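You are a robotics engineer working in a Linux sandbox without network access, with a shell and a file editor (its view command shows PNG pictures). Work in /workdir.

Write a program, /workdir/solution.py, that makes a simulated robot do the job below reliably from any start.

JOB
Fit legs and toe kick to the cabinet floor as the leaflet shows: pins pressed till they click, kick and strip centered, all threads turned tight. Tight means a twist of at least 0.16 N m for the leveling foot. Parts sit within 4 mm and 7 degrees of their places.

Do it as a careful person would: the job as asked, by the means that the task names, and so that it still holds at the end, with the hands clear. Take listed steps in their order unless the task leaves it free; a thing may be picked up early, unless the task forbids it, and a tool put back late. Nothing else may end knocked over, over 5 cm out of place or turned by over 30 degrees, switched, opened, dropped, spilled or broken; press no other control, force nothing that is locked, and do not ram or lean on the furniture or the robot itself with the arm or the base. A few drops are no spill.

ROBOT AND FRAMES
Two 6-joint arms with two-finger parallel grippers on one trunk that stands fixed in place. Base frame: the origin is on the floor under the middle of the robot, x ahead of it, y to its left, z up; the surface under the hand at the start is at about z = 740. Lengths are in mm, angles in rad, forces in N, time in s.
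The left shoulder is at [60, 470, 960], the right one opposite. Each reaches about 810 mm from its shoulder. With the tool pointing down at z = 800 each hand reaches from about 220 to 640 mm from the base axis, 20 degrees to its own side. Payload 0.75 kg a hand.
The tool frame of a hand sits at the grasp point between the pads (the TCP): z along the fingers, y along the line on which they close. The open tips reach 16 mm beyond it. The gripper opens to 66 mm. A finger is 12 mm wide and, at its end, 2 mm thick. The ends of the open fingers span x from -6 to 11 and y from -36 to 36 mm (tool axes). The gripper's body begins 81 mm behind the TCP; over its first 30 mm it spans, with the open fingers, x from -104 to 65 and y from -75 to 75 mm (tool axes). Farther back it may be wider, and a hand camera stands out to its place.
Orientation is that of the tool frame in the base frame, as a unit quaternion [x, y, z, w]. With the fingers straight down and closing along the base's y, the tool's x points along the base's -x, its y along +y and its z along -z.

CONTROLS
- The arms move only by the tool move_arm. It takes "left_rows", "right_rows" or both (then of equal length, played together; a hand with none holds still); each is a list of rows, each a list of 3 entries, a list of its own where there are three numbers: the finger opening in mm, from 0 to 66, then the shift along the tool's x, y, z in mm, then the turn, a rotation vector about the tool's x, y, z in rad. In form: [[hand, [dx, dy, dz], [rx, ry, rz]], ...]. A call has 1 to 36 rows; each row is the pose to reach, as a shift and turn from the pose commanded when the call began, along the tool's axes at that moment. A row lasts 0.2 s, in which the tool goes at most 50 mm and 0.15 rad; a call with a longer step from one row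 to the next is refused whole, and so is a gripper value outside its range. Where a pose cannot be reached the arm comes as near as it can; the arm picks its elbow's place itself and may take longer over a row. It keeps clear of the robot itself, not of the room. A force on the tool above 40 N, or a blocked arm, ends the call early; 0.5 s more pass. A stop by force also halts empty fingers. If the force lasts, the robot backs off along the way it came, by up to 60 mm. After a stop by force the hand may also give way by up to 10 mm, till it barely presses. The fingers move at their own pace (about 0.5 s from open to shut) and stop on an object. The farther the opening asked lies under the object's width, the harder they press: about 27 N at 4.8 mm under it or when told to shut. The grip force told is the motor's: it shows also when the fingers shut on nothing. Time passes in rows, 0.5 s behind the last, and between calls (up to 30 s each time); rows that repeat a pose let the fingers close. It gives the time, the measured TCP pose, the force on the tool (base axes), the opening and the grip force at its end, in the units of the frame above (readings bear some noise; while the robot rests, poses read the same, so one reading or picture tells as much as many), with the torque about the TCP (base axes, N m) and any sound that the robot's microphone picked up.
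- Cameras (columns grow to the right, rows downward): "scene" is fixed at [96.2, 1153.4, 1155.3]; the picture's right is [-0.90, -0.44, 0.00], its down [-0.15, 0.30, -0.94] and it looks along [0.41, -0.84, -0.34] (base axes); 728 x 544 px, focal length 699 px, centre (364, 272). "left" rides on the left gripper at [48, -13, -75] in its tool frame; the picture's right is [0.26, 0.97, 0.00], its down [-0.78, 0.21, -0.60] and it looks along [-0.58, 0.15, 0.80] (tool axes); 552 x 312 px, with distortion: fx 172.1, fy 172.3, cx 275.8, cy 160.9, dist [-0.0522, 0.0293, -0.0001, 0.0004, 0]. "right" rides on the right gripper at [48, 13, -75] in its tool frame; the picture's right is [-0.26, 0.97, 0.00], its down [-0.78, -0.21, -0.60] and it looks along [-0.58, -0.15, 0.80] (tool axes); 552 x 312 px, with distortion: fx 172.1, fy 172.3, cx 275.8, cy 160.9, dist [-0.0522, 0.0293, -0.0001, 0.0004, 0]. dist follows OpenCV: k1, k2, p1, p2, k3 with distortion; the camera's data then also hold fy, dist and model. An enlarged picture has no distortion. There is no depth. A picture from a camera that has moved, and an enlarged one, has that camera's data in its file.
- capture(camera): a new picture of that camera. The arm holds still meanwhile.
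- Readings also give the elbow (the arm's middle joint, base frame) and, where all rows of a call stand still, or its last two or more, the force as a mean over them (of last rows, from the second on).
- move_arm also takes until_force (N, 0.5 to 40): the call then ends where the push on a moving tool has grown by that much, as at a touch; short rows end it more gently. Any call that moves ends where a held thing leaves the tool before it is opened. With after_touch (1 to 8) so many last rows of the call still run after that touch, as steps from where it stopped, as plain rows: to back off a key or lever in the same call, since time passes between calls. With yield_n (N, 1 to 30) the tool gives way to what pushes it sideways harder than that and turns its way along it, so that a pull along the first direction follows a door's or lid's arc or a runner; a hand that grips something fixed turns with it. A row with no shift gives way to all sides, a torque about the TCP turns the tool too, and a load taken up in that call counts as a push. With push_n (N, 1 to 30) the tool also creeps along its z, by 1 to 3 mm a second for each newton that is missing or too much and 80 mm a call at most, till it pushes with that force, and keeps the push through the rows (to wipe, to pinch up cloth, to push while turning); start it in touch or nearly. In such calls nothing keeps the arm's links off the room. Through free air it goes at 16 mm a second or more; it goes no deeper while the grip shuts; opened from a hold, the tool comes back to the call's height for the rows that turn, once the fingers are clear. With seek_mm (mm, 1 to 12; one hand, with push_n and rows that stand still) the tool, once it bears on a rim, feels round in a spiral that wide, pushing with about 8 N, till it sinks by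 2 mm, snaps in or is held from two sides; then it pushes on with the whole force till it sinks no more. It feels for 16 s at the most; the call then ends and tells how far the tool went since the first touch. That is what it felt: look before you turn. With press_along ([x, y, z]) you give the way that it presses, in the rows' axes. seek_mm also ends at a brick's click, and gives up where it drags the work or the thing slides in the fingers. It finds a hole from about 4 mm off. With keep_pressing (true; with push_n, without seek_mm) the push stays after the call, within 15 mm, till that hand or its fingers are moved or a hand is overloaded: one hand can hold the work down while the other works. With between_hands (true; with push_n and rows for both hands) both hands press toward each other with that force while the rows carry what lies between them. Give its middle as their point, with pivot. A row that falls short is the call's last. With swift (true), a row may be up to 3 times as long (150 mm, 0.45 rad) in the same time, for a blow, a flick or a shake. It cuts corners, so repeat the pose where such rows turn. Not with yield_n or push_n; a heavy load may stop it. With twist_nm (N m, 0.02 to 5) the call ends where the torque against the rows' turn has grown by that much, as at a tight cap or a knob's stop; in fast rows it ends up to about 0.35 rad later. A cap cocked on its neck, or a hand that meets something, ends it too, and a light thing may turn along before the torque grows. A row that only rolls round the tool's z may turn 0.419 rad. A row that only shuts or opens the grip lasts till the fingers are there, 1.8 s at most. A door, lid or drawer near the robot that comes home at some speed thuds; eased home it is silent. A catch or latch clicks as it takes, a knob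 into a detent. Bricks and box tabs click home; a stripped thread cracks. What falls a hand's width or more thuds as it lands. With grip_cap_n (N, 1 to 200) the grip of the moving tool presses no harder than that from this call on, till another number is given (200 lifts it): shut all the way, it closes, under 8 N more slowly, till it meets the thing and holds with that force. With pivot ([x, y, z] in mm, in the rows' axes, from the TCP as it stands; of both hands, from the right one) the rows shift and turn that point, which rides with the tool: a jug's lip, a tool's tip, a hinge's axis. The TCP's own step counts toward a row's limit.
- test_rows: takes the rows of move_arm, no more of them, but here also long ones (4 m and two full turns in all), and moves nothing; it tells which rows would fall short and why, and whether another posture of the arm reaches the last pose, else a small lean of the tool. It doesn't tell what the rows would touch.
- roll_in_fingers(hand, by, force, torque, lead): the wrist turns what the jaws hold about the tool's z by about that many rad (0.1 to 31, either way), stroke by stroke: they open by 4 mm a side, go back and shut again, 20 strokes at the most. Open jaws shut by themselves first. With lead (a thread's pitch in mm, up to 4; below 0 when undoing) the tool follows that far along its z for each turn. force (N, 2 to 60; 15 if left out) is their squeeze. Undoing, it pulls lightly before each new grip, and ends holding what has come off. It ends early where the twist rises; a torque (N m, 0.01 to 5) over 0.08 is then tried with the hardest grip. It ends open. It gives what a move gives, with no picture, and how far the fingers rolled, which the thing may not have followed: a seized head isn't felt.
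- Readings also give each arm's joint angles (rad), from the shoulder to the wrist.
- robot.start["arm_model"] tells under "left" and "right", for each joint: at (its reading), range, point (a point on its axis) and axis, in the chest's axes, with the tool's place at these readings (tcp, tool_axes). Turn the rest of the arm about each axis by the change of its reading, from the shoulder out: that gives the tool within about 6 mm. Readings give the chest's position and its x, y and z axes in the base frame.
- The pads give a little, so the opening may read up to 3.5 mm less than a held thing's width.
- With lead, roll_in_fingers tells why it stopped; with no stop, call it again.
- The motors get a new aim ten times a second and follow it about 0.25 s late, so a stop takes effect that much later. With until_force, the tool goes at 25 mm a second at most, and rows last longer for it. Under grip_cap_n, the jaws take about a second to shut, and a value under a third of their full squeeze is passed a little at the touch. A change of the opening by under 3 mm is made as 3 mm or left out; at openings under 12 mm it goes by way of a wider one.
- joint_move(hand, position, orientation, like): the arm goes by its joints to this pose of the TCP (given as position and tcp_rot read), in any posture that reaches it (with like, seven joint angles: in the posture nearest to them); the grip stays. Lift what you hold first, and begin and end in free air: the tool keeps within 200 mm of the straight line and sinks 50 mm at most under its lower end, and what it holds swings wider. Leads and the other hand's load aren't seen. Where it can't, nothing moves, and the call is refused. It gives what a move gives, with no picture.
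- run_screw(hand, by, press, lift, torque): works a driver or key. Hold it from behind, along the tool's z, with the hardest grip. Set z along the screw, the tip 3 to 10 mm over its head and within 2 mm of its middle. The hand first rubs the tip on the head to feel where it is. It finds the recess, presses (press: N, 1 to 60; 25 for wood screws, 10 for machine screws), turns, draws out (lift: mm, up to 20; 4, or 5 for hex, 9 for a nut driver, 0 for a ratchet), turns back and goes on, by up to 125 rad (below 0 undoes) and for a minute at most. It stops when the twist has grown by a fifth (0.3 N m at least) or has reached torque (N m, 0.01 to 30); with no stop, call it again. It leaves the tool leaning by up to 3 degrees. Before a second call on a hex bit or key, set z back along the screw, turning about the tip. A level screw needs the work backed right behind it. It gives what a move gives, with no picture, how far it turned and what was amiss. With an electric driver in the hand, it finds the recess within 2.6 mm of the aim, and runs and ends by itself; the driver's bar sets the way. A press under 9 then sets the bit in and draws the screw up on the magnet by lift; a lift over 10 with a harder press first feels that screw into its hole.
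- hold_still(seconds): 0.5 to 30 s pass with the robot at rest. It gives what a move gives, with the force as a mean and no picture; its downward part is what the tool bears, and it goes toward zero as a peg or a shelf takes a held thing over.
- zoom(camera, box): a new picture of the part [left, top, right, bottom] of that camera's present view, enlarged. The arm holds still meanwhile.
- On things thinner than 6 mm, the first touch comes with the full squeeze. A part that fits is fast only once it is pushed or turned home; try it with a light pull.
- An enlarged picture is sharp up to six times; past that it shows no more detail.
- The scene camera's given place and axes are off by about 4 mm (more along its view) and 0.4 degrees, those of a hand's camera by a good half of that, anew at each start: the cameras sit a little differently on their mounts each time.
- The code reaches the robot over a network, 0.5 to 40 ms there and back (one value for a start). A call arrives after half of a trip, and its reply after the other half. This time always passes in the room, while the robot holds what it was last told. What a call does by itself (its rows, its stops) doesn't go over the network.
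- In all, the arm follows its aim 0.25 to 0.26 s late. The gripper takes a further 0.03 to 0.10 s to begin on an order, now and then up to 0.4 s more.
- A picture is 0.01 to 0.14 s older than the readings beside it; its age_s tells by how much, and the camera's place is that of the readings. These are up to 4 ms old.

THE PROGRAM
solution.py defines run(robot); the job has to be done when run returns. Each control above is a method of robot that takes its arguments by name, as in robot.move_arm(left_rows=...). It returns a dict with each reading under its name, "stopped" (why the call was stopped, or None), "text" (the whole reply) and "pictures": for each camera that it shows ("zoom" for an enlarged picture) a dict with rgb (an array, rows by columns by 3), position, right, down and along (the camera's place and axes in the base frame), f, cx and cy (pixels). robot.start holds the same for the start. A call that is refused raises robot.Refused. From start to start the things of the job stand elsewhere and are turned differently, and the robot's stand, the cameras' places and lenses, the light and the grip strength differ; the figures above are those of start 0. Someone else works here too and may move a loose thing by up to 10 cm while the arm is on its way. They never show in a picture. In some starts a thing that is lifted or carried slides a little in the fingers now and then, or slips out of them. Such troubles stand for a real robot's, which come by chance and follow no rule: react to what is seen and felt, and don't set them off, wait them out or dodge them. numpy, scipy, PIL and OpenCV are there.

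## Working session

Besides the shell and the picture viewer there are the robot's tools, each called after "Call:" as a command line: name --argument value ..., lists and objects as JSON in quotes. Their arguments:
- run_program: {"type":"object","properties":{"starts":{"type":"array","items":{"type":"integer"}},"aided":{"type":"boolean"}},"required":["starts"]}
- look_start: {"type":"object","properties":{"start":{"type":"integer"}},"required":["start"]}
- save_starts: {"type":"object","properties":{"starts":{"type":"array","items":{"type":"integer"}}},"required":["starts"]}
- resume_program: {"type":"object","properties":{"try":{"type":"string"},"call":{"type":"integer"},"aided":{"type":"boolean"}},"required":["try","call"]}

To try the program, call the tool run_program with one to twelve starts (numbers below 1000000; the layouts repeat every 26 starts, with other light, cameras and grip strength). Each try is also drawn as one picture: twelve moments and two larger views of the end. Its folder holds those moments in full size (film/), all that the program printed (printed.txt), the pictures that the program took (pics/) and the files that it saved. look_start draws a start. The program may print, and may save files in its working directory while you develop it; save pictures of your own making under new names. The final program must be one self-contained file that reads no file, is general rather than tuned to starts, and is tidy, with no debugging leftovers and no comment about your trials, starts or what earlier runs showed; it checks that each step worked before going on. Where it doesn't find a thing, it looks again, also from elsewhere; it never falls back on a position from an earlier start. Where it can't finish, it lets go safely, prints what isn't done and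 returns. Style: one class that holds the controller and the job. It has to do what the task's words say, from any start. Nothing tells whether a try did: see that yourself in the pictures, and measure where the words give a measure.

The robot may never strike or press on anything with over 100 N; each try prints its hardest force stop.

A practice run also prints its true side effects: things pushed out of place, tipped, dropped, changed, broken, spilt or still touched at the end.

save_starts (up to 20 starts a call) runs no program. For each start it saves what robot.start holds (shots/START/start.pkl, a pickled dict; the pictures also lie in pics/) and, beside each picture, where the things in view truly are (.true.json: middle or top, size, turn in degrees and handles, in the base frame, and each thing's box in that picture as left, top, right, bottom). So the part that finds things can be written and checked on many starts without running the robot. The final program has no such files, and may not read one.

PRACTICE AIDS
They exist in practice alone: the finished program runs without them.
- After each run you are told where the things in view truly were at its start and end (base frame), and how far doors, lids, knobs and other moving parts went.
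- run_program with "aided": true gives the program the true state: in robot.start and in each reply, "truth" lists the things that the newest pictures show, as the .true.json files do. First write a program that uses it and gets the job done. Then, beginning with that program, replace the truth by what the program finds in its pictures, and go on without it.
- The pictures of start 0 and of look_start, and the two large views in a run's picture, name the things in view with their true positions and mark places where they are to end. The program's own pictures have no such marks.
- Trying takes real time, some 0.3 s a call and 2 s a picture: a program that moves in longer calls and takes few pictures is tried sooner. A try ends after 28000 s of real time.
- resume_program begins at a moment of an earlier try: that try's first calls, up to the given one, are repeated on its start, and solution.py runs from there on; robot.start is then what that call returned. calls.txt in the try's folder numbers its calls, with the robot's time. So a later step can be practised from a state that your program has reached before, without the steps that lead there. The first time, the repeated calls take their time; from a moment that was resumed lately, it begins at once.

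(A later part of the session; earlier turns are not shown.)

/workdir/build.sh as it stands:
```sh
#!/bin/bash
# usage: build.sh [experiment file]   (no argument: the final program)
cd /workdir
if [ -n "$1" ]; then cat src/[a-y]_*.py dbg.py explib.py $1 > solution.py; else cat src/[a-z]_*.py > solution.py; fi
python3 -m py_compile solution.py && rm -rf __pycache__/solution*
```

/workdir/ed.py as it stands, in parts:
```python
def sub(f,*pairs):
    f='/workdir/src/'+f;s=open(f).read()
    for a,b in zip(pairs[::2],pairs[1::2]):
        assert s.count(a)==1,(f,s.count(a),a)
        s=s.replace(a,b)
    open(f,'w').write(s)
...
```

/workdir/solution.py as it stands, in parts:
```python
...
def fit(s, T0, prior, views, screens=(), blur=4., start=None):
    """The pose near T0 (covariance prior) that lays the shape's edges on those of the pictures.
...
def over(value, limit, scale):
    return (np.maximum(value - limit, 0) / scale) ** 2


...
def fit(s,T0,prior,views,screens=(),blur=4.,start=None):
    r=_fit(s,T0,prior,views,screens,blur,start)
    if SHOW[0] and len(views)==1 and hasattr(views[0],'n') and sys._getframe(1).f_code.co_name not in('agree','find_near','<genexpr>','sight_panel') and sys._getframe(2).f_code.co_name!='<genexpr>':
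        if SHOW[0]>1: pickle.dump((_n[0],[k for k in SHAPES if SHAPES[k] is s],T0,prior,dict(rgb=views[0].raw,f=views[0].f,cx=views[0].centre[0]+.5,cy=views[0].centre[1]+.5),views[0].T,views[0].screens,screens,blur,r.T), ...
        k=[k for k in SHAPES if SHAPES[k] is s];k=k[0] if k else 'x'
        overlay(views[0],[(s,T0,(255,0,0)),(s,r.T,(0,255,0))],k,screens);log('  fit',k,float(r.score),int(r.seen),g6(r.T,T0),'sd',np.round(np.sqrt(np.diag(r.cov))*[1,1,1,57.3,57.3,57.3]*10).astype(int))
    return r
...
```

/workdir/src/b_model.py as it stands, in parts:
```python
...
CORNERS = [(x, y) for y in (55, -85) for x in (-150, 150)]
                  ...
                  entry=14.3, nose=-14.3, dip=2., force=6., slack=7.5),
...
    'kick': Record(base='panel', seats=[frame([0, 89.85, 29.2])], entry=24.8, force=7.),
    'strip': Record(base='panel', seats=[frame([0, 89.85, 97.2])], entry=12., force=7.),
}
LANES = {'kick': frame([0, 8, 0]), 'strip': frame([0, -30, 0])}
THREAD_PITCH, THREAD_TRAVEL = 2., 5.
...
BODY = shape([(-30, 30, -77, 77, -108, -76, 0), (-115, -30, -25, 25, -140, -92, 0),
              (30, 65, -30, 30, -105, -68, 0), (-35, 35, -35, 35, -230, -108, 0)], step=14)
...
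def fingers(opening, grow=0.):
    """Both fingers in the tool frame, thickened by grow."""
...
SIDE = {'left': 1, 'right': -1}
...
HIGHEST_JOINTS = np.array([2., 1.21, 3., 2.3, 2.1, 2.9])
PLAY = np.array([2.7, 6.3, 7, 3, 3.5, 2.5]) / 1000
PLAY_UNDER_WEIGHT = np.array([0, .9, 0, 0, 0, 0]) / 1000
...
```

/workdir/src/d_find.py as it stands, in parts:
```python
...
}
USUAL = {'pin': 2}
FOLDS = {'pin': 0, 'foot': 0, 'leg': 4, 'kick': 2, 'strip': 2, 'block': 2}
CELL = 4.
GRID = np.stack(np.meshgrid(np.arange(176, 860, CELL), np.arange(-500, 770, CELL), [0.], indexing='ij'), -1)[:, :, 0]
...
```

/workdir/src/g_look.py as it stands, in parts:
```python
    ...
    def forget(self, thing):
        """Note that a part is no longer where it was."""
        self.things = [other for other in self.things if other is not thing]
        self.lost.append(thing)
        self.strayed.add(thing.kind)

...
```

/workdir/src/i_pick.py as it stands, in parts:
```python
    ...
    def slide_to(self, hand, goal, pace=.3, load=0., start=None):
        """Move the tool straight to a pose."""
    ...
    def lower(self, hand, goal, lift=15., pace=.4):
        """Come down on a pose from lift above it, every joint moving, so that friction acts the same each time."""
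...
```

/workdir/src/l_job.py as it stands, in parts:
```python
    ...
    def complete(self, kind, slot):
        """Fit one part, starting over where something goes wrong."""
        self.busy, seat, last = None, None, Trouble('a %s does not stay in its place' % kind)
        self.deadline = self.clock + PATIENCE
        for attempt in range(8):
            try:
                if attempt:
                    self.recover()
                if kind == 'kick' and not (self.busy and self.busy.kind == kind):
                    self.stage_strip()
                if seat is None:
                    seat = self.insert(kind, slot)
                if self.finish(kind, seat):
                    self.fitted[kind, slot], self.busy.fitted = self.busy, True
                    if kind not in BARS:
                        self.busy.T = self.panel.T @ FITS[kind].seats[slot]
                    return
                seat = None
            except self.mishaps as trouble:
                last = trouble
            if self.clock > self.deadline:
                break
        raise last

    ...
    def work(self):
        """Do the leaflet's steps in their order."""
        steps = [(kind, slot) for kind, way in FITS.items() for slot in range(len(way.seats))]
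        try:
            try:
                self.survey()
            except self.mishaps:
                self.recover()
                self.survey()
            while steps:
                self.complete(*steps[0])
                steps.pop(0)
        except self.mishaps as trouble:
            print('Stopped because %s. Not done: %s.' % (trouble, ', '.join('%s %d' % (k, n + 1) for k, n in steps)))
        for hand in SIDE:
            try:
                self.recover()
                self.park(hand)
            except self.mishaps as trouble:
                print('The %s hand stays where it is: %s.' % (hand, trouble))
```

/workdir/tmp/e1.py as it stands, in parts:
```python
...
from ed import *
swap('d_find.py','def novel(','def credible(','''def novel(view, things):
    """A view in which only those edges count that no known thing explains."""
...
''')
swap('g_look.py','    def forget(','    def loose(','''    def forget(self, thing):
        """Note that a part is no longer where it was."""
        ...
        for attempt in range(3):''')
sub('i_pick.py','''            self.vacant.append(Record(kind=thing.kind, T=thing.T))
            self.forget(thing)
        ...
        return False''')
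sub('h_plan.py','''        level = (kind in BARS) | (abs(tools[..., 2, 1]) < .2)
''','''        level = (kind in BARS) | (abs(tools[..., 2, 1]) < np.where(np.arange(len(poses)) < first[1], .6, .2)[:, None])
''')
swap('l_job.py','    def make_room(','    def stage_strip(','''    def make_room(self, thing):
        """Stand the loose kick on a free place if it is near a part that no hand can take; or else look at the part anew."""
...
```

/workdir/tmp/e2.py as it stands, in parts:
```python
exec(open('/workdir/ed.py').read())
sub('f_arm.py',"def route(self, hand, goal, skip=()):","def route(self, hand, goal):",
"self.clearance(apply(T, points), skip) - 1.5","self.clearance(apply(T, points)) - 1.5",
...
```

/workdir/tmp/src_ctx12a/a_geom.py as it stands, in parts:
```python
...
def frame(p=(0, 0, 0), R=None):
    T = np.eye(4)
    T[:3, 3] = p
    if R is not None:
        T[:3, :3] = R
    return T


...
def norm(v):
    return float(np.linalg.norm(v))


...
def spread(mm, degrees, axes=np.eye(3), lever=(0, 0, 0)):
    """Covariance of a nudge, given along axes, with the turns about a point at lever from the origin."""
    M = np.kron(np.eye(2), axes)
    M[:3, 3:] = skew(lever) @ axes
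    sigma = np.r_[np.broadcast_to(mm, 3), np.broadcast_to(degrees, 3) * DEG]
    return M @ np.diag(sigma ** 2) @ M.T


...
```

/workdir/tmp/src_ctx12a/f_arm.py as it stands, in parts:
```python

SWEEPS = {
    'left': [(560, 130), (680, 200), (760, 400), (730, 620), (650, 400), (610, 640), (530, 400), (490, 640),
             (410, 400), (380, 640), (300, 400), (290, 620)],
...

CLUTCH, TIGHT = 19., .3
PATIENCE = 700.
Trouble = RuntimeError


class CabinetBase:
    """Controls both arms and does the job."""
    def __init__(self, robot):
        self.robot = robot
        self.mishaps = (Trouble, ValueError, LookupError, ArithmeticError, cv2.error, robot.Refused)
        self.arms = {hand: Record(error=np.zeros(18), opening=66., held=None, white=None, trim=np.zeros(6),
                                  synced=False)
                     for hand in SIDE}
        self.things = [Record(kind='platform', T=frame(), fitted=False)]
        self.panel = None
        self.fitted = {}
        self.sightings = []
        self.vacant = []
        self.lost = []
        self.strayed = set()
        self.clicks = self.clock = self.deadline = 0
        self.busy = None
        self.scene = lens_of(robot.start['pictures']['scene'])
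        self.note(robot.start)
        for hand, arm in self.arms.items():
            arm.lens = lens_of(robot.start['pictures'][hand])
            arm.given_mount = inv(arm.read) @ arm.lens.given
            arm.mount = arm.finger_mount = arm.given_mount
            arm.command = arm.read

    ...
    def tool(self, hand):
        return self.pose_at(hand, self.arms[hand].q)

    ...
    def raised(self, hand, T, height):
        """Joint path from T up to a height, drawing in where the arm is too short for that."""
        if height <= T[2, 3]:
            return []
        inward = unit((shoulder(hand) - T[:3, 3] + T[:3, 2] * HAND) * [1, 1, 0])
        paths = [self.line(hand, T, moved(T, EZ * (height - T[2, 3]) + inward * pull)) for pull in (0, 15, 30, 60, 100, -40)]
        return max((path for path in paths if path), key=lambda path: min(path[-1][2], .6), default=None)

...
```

```bash
cd /workdir; for s in 40 27 28 31; do echo == $s; grep -v "  fit \|settle" runs/046_start$s/log.txt | cut -c1-190; cat runs/046_start$s/printed.txt; done
```

```text
== 40
[   0 #0] case (0.0, '045_start40')
[   9 #4] STEP socket 1
[  11 #4] PICK socket [584. 378. 758.] left cost 3.0 last False tilt 0 0 swing [0. 0. 0.] w 36.9 to [332. -25. 767.]
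[  67 #19] PICK socket [349. -21. 776.] right cost 0.0 last True tilt 0 0 swing [0. 0. 0.] w 36.9 to [473. -74. 758.]
[ 120 #36]   peck True [0. 0.] [-0.2  0.9 -6.5]
[ 123 #37]   sink 0.0 -0.12 [-0.5  0.2 -0.1 -0.2  0.5  0. ] [ 4.8  6.  15.1]
[ 130 #41] DONE socket 1 clock 34.6
[ 130 #41] STATE socket1
[ 130 #41] STEP pin 1
[ 133 #41] PICK pin [520. 588. 748.] left cost 8.48 last True tilt 40 50 swing [ 0. -0.  0.] w 16.0 to [471. -30. 762.]
[ 177 #51] touch from [473.3 -28.2 804.5]
[ 183 #52] TEXT move_arm stopped in row 4 (left hand): the force on the tool changed by as much as was asked; the commanded pose now lies on the row's line, as far along as the tool got
[ 183 #52] touch at [474.8 -31.1 791.7] [10.4 -7.4  0.1]
[ 191 #55] TROUBLE RuntimeError('dropped on purpose') bad:2500 < insert:2266
[ 191 #55] RECOVER [('left', 26.4, False), ('right', 46.8, False)]
[ 191 #55] PICK pin [473. -38. 775.] right cost 1.48 last True tilt 9 10 swing [ 0. -0.  0.] w 16.0 to [471. -30. 762.]
[ 258 #75]   peck True [0. 0.] [-0.7 -0.3 -3.4]
[ 263 #76]   sink 0.0 4.58 [ 0.3 -0.4  4.6  0.2  0.2 -0.2] [-10.3  -9.1  15. ]
[ 272 #77] TEXT move_arm heard: snap
[ 272 #77]   push True 1 [ 0.2  0.6 -0.6] [-2.9 -3.2 16.7]
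[ 280 #80] DONE pin 1 clock 93.3
[ 280 #80] STATE pin1
== 27
[   0 #0] case (0.0, '045_start27')
[  11 #4] STEP socket 2
[  12 #4] PICK socket [491. 551. 758.] left cost 0.0 last True tilt 0 0 swing [0. 0. 0.] w 36.9 to [338. 356. 758.]
[  22 #7] DOUBT socket [490.5 551.3 757.5]
[  36 #11] STATE sweep0011
[  38 #11] rediscover socket [559.5 567.6 757.5]
[  38 #11] PICK socket [560. 568. 758.] left cost 0.0 last True tilt 0 0 swing [0. 0. 0.] w 36.9 to [338. 356. 758.]
[  92 #26]   peck True [0. 0.] [ 0.3  0.1 -6.7]
[  95 #27]   sink 0.0 0.44 [ 0.5 -0.2  0.4  0.  -0.1  0.3] [-3.1  0.1 17.6]
[ 102 #31] DONE socket 2 clock 46.7
[ 102 #31] STATE socket2
[ 102 #31] STEP pin 2
[ 122 #31] PICK pin [447. 700. 748.] left cost 11.21 last False tilt 0 0 swing [0. 0. 0.] w 16.0 to [400.  50. 766.]
[ 196 #44] PICK pin [400.  49. 766.] left cost 8.08 last True tilt 55 35 swing [-0.  0.  0.] w 16.0 to [340. 312. 762.]
[ 240 #53] touch from [339.4 309.1 804.2]
[ 247 #54] TEXT move_arm stopped in row 3 (left hand): the force on the tool changed by as much as was asked; the commanded pose now lies on the row's line, as far along as the tool got
[ 247 #54] touch at [339.  309.5 791.4] [ 0.8 -1.3  2.2]
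[ 257 #57] TROUBLE RuntimeError('dropped on purpose') bad:2500 < insert:2266
[ 257 #57] RECOVER [('left', 26.4, False), ('right', 66.0, False)]
[ 257 #57] PICK pin [339. 319. 776.] left cost 0.25 last True tilt 0 0 swing [0. 0. 0.] w 16.0 to [340. 312. 762.]
[ 305 #73]   peck True [0. 0.] [ 0.6  0.5 -5.2]
[ 309 #74]   sink 0.0 0.61 [ 0.5 -0.6  0.6 -0.3 -0.6  0. ] [-0.6  1.2 15.9]
[ 313 #75] TEXT move_arm heard: snap
[ 313 #75]   push True 1 [-0.   0.3 -0.9] [-1.2  1.7 21.4]
[ 322 #78] DONE pin 2 clock 130.5
[ 322 #78] STATE pin2
== 28
[   0 #0] case (0.0, '045_start28')
[  26 #10] RECOVER [('left', 66.0, False), ('right', 27.2, True)]
[  26 #10] ASIDE leg
[  51 #19] RESULT leg 0.71 [-11.3  -6.   -1.6   0.1   0.2  -0.1]
[  54 #19] PICK pin [287. 368. 748.] left cost 10.4 last False tilt 5 5 swing [-0.  0. -0.] w 16.0 to [375.  -0. 766.]
[  81 #27] RECOVER [('left', 14.3, True), ('right', 42.2, False)]
[  83 #28] ASIDE pin
[  89 #30] touch from [283.6 367.5 798.8]
[  94 #31] TEXT move_arm stopped in row 6 (left hand): the force on the tool changed by as much as was asked; the commanded pose now lies on the row's line, as far along as the tool got
[  94 #31] touch at [282.9 366.2 756.3] [ 3.4 -0.8 -0.7]
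[ 105 #38] RESULT pin 0.68 [ 0.2  2.1 -1.4 -0.4 -0.8 -0.4]
[ 105 #38] PICK foot [ 465. -429.  752.] right cost 3.0 last False tilt 0 0 swing [0. 0. 0.] w 46.0 to [350.   0. 758.]
[ 123 #46] RECOVER [('left', 30.3, False), ('right', 44.2, True)]
[ 125 #47] ASIDE foot
[ 137 #49] touch from [ 424.6 -299.5  809.6]
[ 144 #50] TEXT move_arm stopped in row 6 (right hand): the force on the tool changed by as much as was asked; the commanded pose now lies on the row's line, as far along as the tool got
[ 144 #50] touch at [ 424.6 -299.2  766.4] [-0.9 -0.5  0.9]
[ 157 #57] RESULT foot 0.93 [ 0.5  0.9 -1.3  0.   0.   0. ]
== 31
[   0 #0] case (0.0, '045_start31')
[  11 #4] PICK kick [638. 111. 786.] left cost 8.37 last True tilt 28 25 swing [-12.  -0.  -0.] w 12.0 to [485.  94. 787.]
[  33 #11] RECOVER [('left', 11.6, True), ('right', 66.0, False)]
[  40 #13] ASIDE kick
[  54 #15] touch from [410.  134.5 837.8]
[  60 #16] TEXT move_arm stopped in row 6 (left hand): the force on the tool changed by as much as was asked; the commanded pose now lies on the row's line, as far along as the tool got
[  60 #16] touch at [410.2 131.9 797.3] [ 4.4 -4.4  0.6]
[  79 #23] RESULT kick 0.94 [ 6.2 -0.8 -0.3 -0.   0.1  0. ]
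[  79 #23] PICK socket [306. 587. 758.] left cost 0.16 last True tilt 5 5 swing [ 0. -0. -0.] w 36.9 to [454. 245. 758.]
[  98 #31] RECOVER [('left', 35.9, True), ('right', 66.0, False)]
[ 101 #32] ASIDE socket
[ 113 #34] touch from [323.5 244.1 832.9]
[ 119 #35] TEXT move_arm stopped in row 6 (left hand): the force on the tool changed by as much as was asked; the commanded pose now lies on the row's line, as far along as the tool got
[ 119 #35] touch at [324.3 242.5 790.1] [ 0.2 -0.8 -0.1]
[ 129 #42] RESULT socket 0.84 [ 0.  -0.   0.1  0.  -0.3 -0.3]
[ 129 #42] PICK leg [ 440. -149.  791.] right cost 3.0 last False tilt 0 0 swing [0. 0. 0.] w 28.0 to [325. -25. 758.]
[ 150 #50] RECOVER [('left', 50.9, False), ('right', 27.2, True)]
[ 153 #51] ASIDE leg
[ 168 #53] touch from [ 446.6 -146.7  857. ]
[ 174 #54] TEXT move_arm stopped in row 6 (right hand): the force on the tool changed by as much as was asked; the commanded pose now lies on the row's line, as far along as the tool got
[ 174 #54] touch at [ 448.1 -145.7  813.7] [4.2 3.5 1.3]
[ 191 #61] RESULT leg 0.62 [-1.6  1.  -0.9  0.2  0.4 -1. ]
```

```bash
cd /workdir; cat src/a_geom.py; ./build.sh; grep -n "^class \|print(\|open(\|#" solution.py | grep -v "# ---" | cut -c1-170; awk 'length>130' solution.py
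```

```text
"""Fit legs, clips, feet, toe kick and sealing strip to a cabinet floor panel with two arms."""
from functools import lru_cache
from itertools import product
from types import SimpleNamespace as Record

import cv2
import numpy as np
from scipy.optimize import least_squares
from scipy.spatial import ConvexHull
from scipy.spatial.transform import Rotation

PI = np.pi
DEG = PI / 180
EX, EY, EZ = np.eye(3)


# ---------------------------------------------------------------- rigid frames

def turn(vector):
    return cv2.Rodrigues(np.asarray(vector, float))[0]


def rotvec(R):
    return Rotation.from_matrix(R[:3, :3]).as_rotvec()


def frame(p=(0, 0, 0), R=None):
    T = np.eye(4)
    T[:3, 3] = p
    if R is not None:
        T[:3, :3] = R
    return T


def inv(T):
    return frame(-T[:3, 3] @ T[:3, :3], T[:3, :3].T)


def apply(T, P):
    return np.asarray(P) @ T[:3, :3].T + T[:3, 3]


def moved(T, shift):
    return frame(T[:3, 3] + shift, T[:3, :3])


def nudged(T, x):
    """T shifted by x[:3] and turned about its origin by x[3:], both in the outer axes."""
    return frame(T[:3, 3] + x[:3], turn(x[3:]) @ T[:3, :3])


def gap(A, B):
    """The nudge that takes B to A."""
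    return np.r_[A[:3, 3] - B[:3, 3], rotvec(A[:3, :3] @ B[:3, :3].T)]


def unit(v):
    v = np.asarray(v, float)
    return v / np.maximum(np.linalg.norm(v, axis=-1, keepdims=True), 1e-9)


def norm(v):
    return float(np.linalg.norm(v))


def skew(v):
    return np.cross(np.eye(3), v)


def angle_between(a, b):
    return float(np.arccos(np.clip(unit(a) @ unit(b), -1, 1)))


def aligning(a, b):
    """The least rotation that takes direction a to direction b."""
    return turn(unit(np.cross(a, b)) * angle_between(a, b))


def heading(T):
    return float(np.arctan2(T[1, 0], T[0, 0]))


def upright(T, z):
    """T set level at height z."""
    return frame([*T[:2, 3], z], turn(EZ * heading(T)))


def spread(mm, degrees, axes=np.eye(3), lever=(0, 0, 0)):
    """Covariance of a nudge, given along axes, with the turns about a point at lever from the origin."""
    M = np.kron(np.eye(2), axes)
    M[:3, 3:] = skew(lever) @ axes
    sigma = np.r_[np.broadcast_to(mm, 3), np.broadcast_to(degrees, 3) * DEG]
    return M @ np.diag(sigma ** 2) @ M.T


# ---------------------------------------------------------------- shapes

def shape(boxes=(), rods=(), wedges=(), rings=(), patches=(), step=1.5):
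    """Convex solids with sampled edges.

    boxes: x0, x1, y0, y1, z0, z1, edge radius. rods: x, y, z0, z1, radius, edge radius.
    wedges: two level rectangles x0, x1, y0, y1, z. rings: x, y, z, radius of a bore.
    patches: x0, x1, y0, y1, z of a label.
    """
    corners, edges = [], []

    def line(a, b, n1, n2, bevel, flat=False):
        count = max(1, round(norm(b - a) / step))
        for t in (np.arange(count) + .5) / count:
            edges.append([*(a + t * (b - a)), *unit(b - a), *n1, *n2, bevel, flat])

    def circle(x, y, z, radius, n1, side, bevel, flat=False):
        for a in np.linspace(0, 2 * PI, max(14, round(2 * PI * radius / step)), endpoint=False):
            out = np.array([np.cos(a), np.sin(a), 0])
            edges.append([*([x, y, z] + radius * out), *np.cross(EZ, out), *n1, *(side * out), bevel, flat])

    def face_normal(grid, axis, side):
        face = grid.take(side, axis)
        normal = unit(np.cross(face[1, 1] - face[0, 0], face[1, 0] - face[0, 1]))
        return normal * np.sign(normal @ (face.mean((0, 1)) - grid.mean((0, 1, 2))))

    for low, high, bevel in [((*b[:4], b[4]), (*b[:4], b[5]), b[6]) for b in boxes] + [(*w, 0) for w in wedges]:
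        grid = np.array([[[[r[i], r[2 + j], r[4]] for r in (low, high)] for j in (0, 1)] for i in (0, 1)], float)
        corners.append(grid.reshape(8, 3))
        for i, j in ((0, 1), (0, 2), (1, 2)):
            for si, sj in np.ndindex(2, 2):
                line(*grid.take(sj, j).take(si, i), face_normal(grid, i, si), face_normal(grid, j, sj), bevel)
    for x, y, z0, z1, radius, bevel in rods:
        a = np.linspace(0, 2 * PI, 16, endpoint=False)
        corners.append(np.array([[x + radius * np.cos(t), y + radius * np.sin(t), z] for t in a for z in (z0, z1)]))
        circle(x, y, z0, radius, -EZ, 1, bevel)
        circle(x, y, z1, radius, EZ, 1, bevel)
    for x, y, z, radius in rings:
        circle(x, y, z, radius, EZ, 0, 0, True)
    for x0, x1, y0, y1, z in patches:
        loop = np.array([[x0, y0, z], [x1, y0, z], [x1, y1, z], [x0, y1, z]], float)
        for a, b in zip(loop, np.roll(loop, 1, 0)):
            line(a, b, EZ, 0 * EZ, 0, True)
    planes = [np.unique(ConvexHull(c).equations.round(5), axis=0) for c in corners]
    points = np.vstack(corners)
    s = Record(corners=corners, planes=np.vstack(planes), first=np.cumsum([0] + [len(p) for p in planes[:-1]]),
               rods=rods, step=step, low=points.min(0), high=points.max(0), edges=np.reshape(edges, (-1, 14)))
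    s.middle, s.radius = (s.low + s.high) / 2, norm(s.high - s.low) / 2
    p, n1, n2 = s.edges[:, :3], s.edges[:, 6:9], s.edges[:, 9:12]
    filled = sum(distance(s, p + .3 * (a * n1 + b * n2)) < 0 for a in (-1, 1) for b in (-1, 1))
    s.edges[filled != 1, 12] = 0
    s.edges[filled == 3, 6:12] = 0
    s.edges = s.edges[(filled % 2 == 1) | (s.edges[:, 13] > 0)]
    return s


def distance(s, P):
    """Lower bound of the distance from points to a shape; below zero inside it."""
    return np.maximum.reduceat(P @ s.planes[:, :3].T + s.planes[:, 3], s.first, axis=1).min(1)


def hidden(s, P, eye, skin=.25):
    """Which points the shape hides from the eye (all in the shape's frame)."""
    height = P @ s.planes[:, :3].T + s.planes[:, 3] + skin
    rate = (eye - P) @ s.planes[:, :3].T
    t = -height / np.where(abs(rate) < 1e-9, 1e-9, rate)
    enter = np.maximum.reduceat(np.where(rate <= -1e-9, t, 0), s.first, axis=1)
    leave = np.minimum.reduceat(np.where(rate > -1e-9, t, 1), s.first, axis=1)
    return (np.maximum(enter, 0) < np.minimum(leave, 1)).any(1)


def outline(s, eye):
    """Points, tangents and weights of the edges that a shape shows to an eye in its own frame."""
    e = s.edges
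    P, D, n1, n2, bevel = e[:, :3], e[:, 3:6], e[:, 6:9], e[:, 9:12], e[:, 12:13]
    ray = unit(eye - P)
    f1, f2 = (n1 * ray).sum(1), (n2 * ray).sum(1)
    rim = f1 * f2 < 0
    side = unit(np.cross(D, ray))
    side *= np.sign((side * (n1 + n2)).sum(1))[:, None]
    P = P + bevel * (np.where(rim[:, None], side, unit(n1 + n2)) - n1 - n2)
    front = (np.maximum(f1, f2) > .02) | ~n1.any(1)
    weight = np.where(rim | (e[:, 13] > 0), 1, np.where(n1.any(1) & (e[:, 12] < .6), .5, .25))
    test, P, D, weight = [e[front, :3]], [P[front]], [D[front]], [weight[front]]
    for x, y, z0, z1, radius, bevel in s.rods:
        away = eye[:2] - [x, y]
        if norm(away) > 1.05 * radius:
            z = np.arange(z0 + bevel + .5, z1 - bevel, s.step)
            for a in np.arctan2(away[1], away[0]) + np.arccos(radius / norm(away)) * np.array([-1, 1]):
                P.append(np.c_[np.tile([x + radius * np.cos(a), y + radius * np.sin(a)], (len(z), 1)), z])
                test.append(P[-1])
                D.append(np.tile(EZ, (len(z), 1)))
                weight.append(np.ones(len(z)))
    seen = ~hidden(s, np.vstack(test), eye)
    return np.vstack(P)[seen], np.vstack(D)[seen], np.concatenate(weight)[seen]


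def tube(outer, inner, z0, z1, bevel=0):
    """The four walls of a square tube, by its half widths."""
    return [(-outer, outer, inner, outer, z0, z1, bevel), (-outer, outer, -outer, -inner, z0, z1, bevel),
            (inner, outer, -inner, inner, z0, z1, bevel), (-outer, -inner, -inner, inner, z0, z1, bevel)]

207:# For each kind, in the leaflet's order: what it goes to, its seats in the panel's frame, how far above the seat
208:# it meets its opening, the height of the point that meets it, the dip that shows it to be in, the force that
209:# takes it down, and how far above its seat it may then stay.
551:# For each kind: how many there are, the height of its telling face, and the least and most of its
552:# brightness, warmth (red over blue, logarithmic) and redness (red over green), against the table top.
560:# The directions of a part that can point down when it rests on the table; the usual ones first.
894:# Point on the part, line along which the fingers close, width there, where that point lies on the pads (x, z),
895:# and the price of fitting the part with that pinch. Spare pinches only serve to fetch a part from an awkward place.
910:# Fingers need not close square on a part, which then swings into line: the leans and twists that serve, in degrees.
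914:# A bar is hooked in: it leans about its outer lower edge, comes down beside its place and is pushed over.
1007:class CabinetBase:
2338:            print('Stopped because %s. Not done: %s.' % (trouble, ', '.join('%s %d' % (k, n + 1) for k, n in steps)))
2344:                print('The %s hand stays where it is: %s.' % (hand, trouble))
    'clip': Record(base='leg', seats=[frame([x, y, 26]) for x, y in CORNERS[:2]], entry=68., nose=0., dip=3., force=4., slack=4.5),
                fits = [[fit(s, part.T, spread(1.5, .7, lever=lever), [v], screens, 2.5) for v in (view, view.plain)] for view in best]
        view.screens = [(part, self.tool(hand)) for hand, arm in self.arms.items() for part in (fingers(int(arm.width), 1.5), BODY)]
        ranks = [np.argsort(np.linalg.norm(poses[:, :3, 3] - p, axis=1) / 6 - room)[:12] for p in (*map(shoulder, SIDE), bar.T[:3, 3])]
        cost[:first[1]] += [[over(abs(lean), 0, .12) + over(abs(twist), 0, .2) + bool(lean or twist)] for _, lean, twist in sources]
        return max(filter(None, paths), key=lambda path: min(path[-1][2], .4), default=None) or self.raised(hand, T, T[2, 3] + height)
            short = self.lower(hand, goal) if attempt or self.tool(hand)[2, 3] < goal[2, 3] + 12 else self.slide_to(hand, goal, .4)
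```

```bash
cd /workdir; python3 - <<'E'
from ed import *
sub('a_geom.py',
'''"""Fit legs, clips, feet, toe kick and sealing strip to a cabinet floor panel with two arms."""
''','''"""Fit sockets, pins, legs, clips, feet, toe kick and sealing strip to a cabinet floor panel with two arms.

Things are found by laying the edges of their models on those of the pictures. The arms' readings are calibrated
on the panel, and each held part is measured in one picture with the opening that it goes into.
Lengths are in mm, poses are 4 x 4 matrices.
"""
''')
sub('b_model.py',
'''    'clip': Record(base='leg', seats=[frame([x, y, 26]) for x, y in CORNERS[:2]], entry=68., nose=0., dip=3., force=4., slack=4.5),
''','''    'clip': Record(base='leg', seats=[frame([x, y, 26]) for x, y in CORNERS[:2]],
                   entry=68., nose=0., dip=3., force=4., slack=4.5),
''',
'''    'leg': Record(base='socket', seats=[frame([x, y, 4]) for x, y in CORNERS], entry=22., nose=0., dip=3., force=4., slack=4.5),
''','''    'leg': Record(base='socket', seats=[frame([x, y, 4]) for x, y in CORNERS],
                  entry=22., nose=0., dip=3., force=4., slack=4.5),
''',
'''    'foot': Record(base='leg', seats=[frame([x, y, 94]) for x, y in CORNERS], entry=12., nose=0., dip=3., force=3., slack=8.2),
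''','''    'foot': Record(base='leg', seats=[frame([x, y, 94]) for x, y in CORNERS],
                   entry=12., nose=0., dip=3., force=3., slack=8.2),
''',
'''LANES = {''','''# Free places on the panel where a bar can be set down between two carries.
LANES = {''',
'''PLAY = np.array([2.7''','''# How far each joint trails its aim by friction and by weight (rad), and how stiff it is (N m per rad).
PLAY = np.array([2.7''')
sub('d_find.py',
'''                fits = [[fit(s, part.T, spread(1.5, .7, lever=lever), [v], screens, 2.5) for v in (view, view.plain)] for view in best]
''','''                tight = spread(1.5, .7, lever=lever)
                fits = [[fit(s, part.T, tight, [v], screens, 2.5) for v in (view, view.plain)] for view in best]
''',
'''USUAL = {'pin': 2}
FOLDS''','''USUAL = {'pin': 2}
# How many turns about its z leave a part looking the same; 0 for a round one.
FOLDS''')
sub('f_arm.py',
'''
SWEEPS = {''','''
# ---------------------------------------------------------------- the controller and the job

# The points of the table that each hand looks down on to see all of it.
SWEEPS = {''',
'''}


CLUTCH, TIGHT = 19., .3
PATIENCE = 700.
''','''}
# The grip (N) that a foot is turned with, the twist (N m) that counts as tight, the time (s) that one part may take.
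CLUTCH, TIGHT, PATIENCE = 19., .3, 700.
''',
'''        self.arms = {hand: Record(error=np.zeros(18), opening=66., held=None, white=None, trim=np.zeros(6),
                                  synced=False)
''','''        self.arms = {hand: Record(error=np.zeros(18), opening=66., held=None, white=None, trim=np.zeros(6), synced=False)
''')
sub('g_look.py',
'''        view.screens = [(part, self.tool(hand)) for hand, arm in self.arms.items() for part in (fingers(int(arm.width), 1.5), BODY)]
''','''        view.screens = [(part, self.tool(hand)) for hand, arm in self.arms.items()
                        for part in (fingers(int(arm.width), 1.5), BODY)]
''')
sub('h_plan.py',
'''        ranks = [np.argsort(np.linalg.norm(poses[:, :3, 3] - p, axis=1) / 6 - room)[:12] for p in (*map(shoulder, SIDE), bar.T[:3, 3])]
''','''        ranks = [np.argsort(np.linalg.norm(poses[:, :3, 3] - p, axis=1) / 6 - room)[:12]
                 for p in (*map(shoulder, SIDE), bar.T[:3, 3])]
''',
'''        cost[:first[1]] += [[over(abs(lean), 0, .12) + over(abs(twist), 0, .2) + bool(lean or twist)] for _, lean, twist in sources]
''','''        cost[:first[1]] += [[over(abs(lean), 0, .12) + over(abs(twist), 0, .2) + bool(lean or twist)]
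                            for _, lean, twist in sources]
''')
sub('i_pick.py',
'''        return max(filter(None, paths), key=lambda path: min(path[-1][2], .4), default=None) or self.raised(hand, T, T[2, 3] + height)
''','''        best = max(filter(None, paths), key=lambda path: min(path[-1][2], .4), default=None)
        return best or self.raised(hand, T, T[2, 3] + height)
''',
'''            short = self.lower(hand, goal) if attempt or self.tool(hand)[2, 3] < goal[2, 3] + 12 else self.slide_to(hand, goal, .4)
''','''            above = not attempt and self.tool(hand)[2, 3] >= goal[2, 3] + 12
            short = self.slide_to(hand, goal, .4) if above else self.lower(hand, goal)
''')
sub('l_job.py',
'''                last = trouble
''','''                last = trouble
                print('Trouble with %s %d: %s.' % (kind, slot + 1, trouble))
''',
'''                steps.pop(0)
''','''                steps.pop(0)
            print('All parts are fitted.')
''')
sub('g_look.py',
'''        """Note that a part is no longer where it was."""
''','''        """Note that a part is no longer where it was."""
        print('A %s is not where it was; looking for it.' % thing.kind)
''')
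E
./build.sh; python3 lint.py | grep -v "field unused"; diff -r tmp/src_ctx12a src | grep -c "^>"; rm -rf tmp/src_ctx13a; cp -r src tmp/src_ctx13a; cp solution.py tmp/final_13a.py; head -12 runs/046_start28/calls.txt; cat chk.py
```

```text
longest line 130
83
1 0.8 s joint_move
2 3.7 s move_arm
3 4.5 s joint_move
4 6.4 s move_arm
5 10.0 s move_arm
6 11.1 s move_arm
7 11.2 s zoom
8 12.6 s move_arm
9 13.5 s move_arm
10 14.8 s move_arm
11 16.1 s move_arm
12 17.2 s move_arm
# python3 chk.py  (rows: start, panel x y yaw, kick x y z, strip x y z)
import numpy as np,sys
for l in sys.stdin:
    s,px,py,yaw,*r=map(float,l.split());a=np.radians(yaw);X=np.array([np.cos(a),np.sin(a)]);Y=np.array([-X[1],X[0]]);o=[]
    for (x,y,z),z0 in ((r[:3],758+29.2+40),(r[3:],758+97.2+8)):
        d=np.array([x-px,y-py]);e=np.array([d@X,d@Y-89.85,z-z0]);o.append('%s |%.1f|'%(e.round(1),np.linalg.norm(e)))
    print(int(s),'kick',o[0],'strip',o[1])
```

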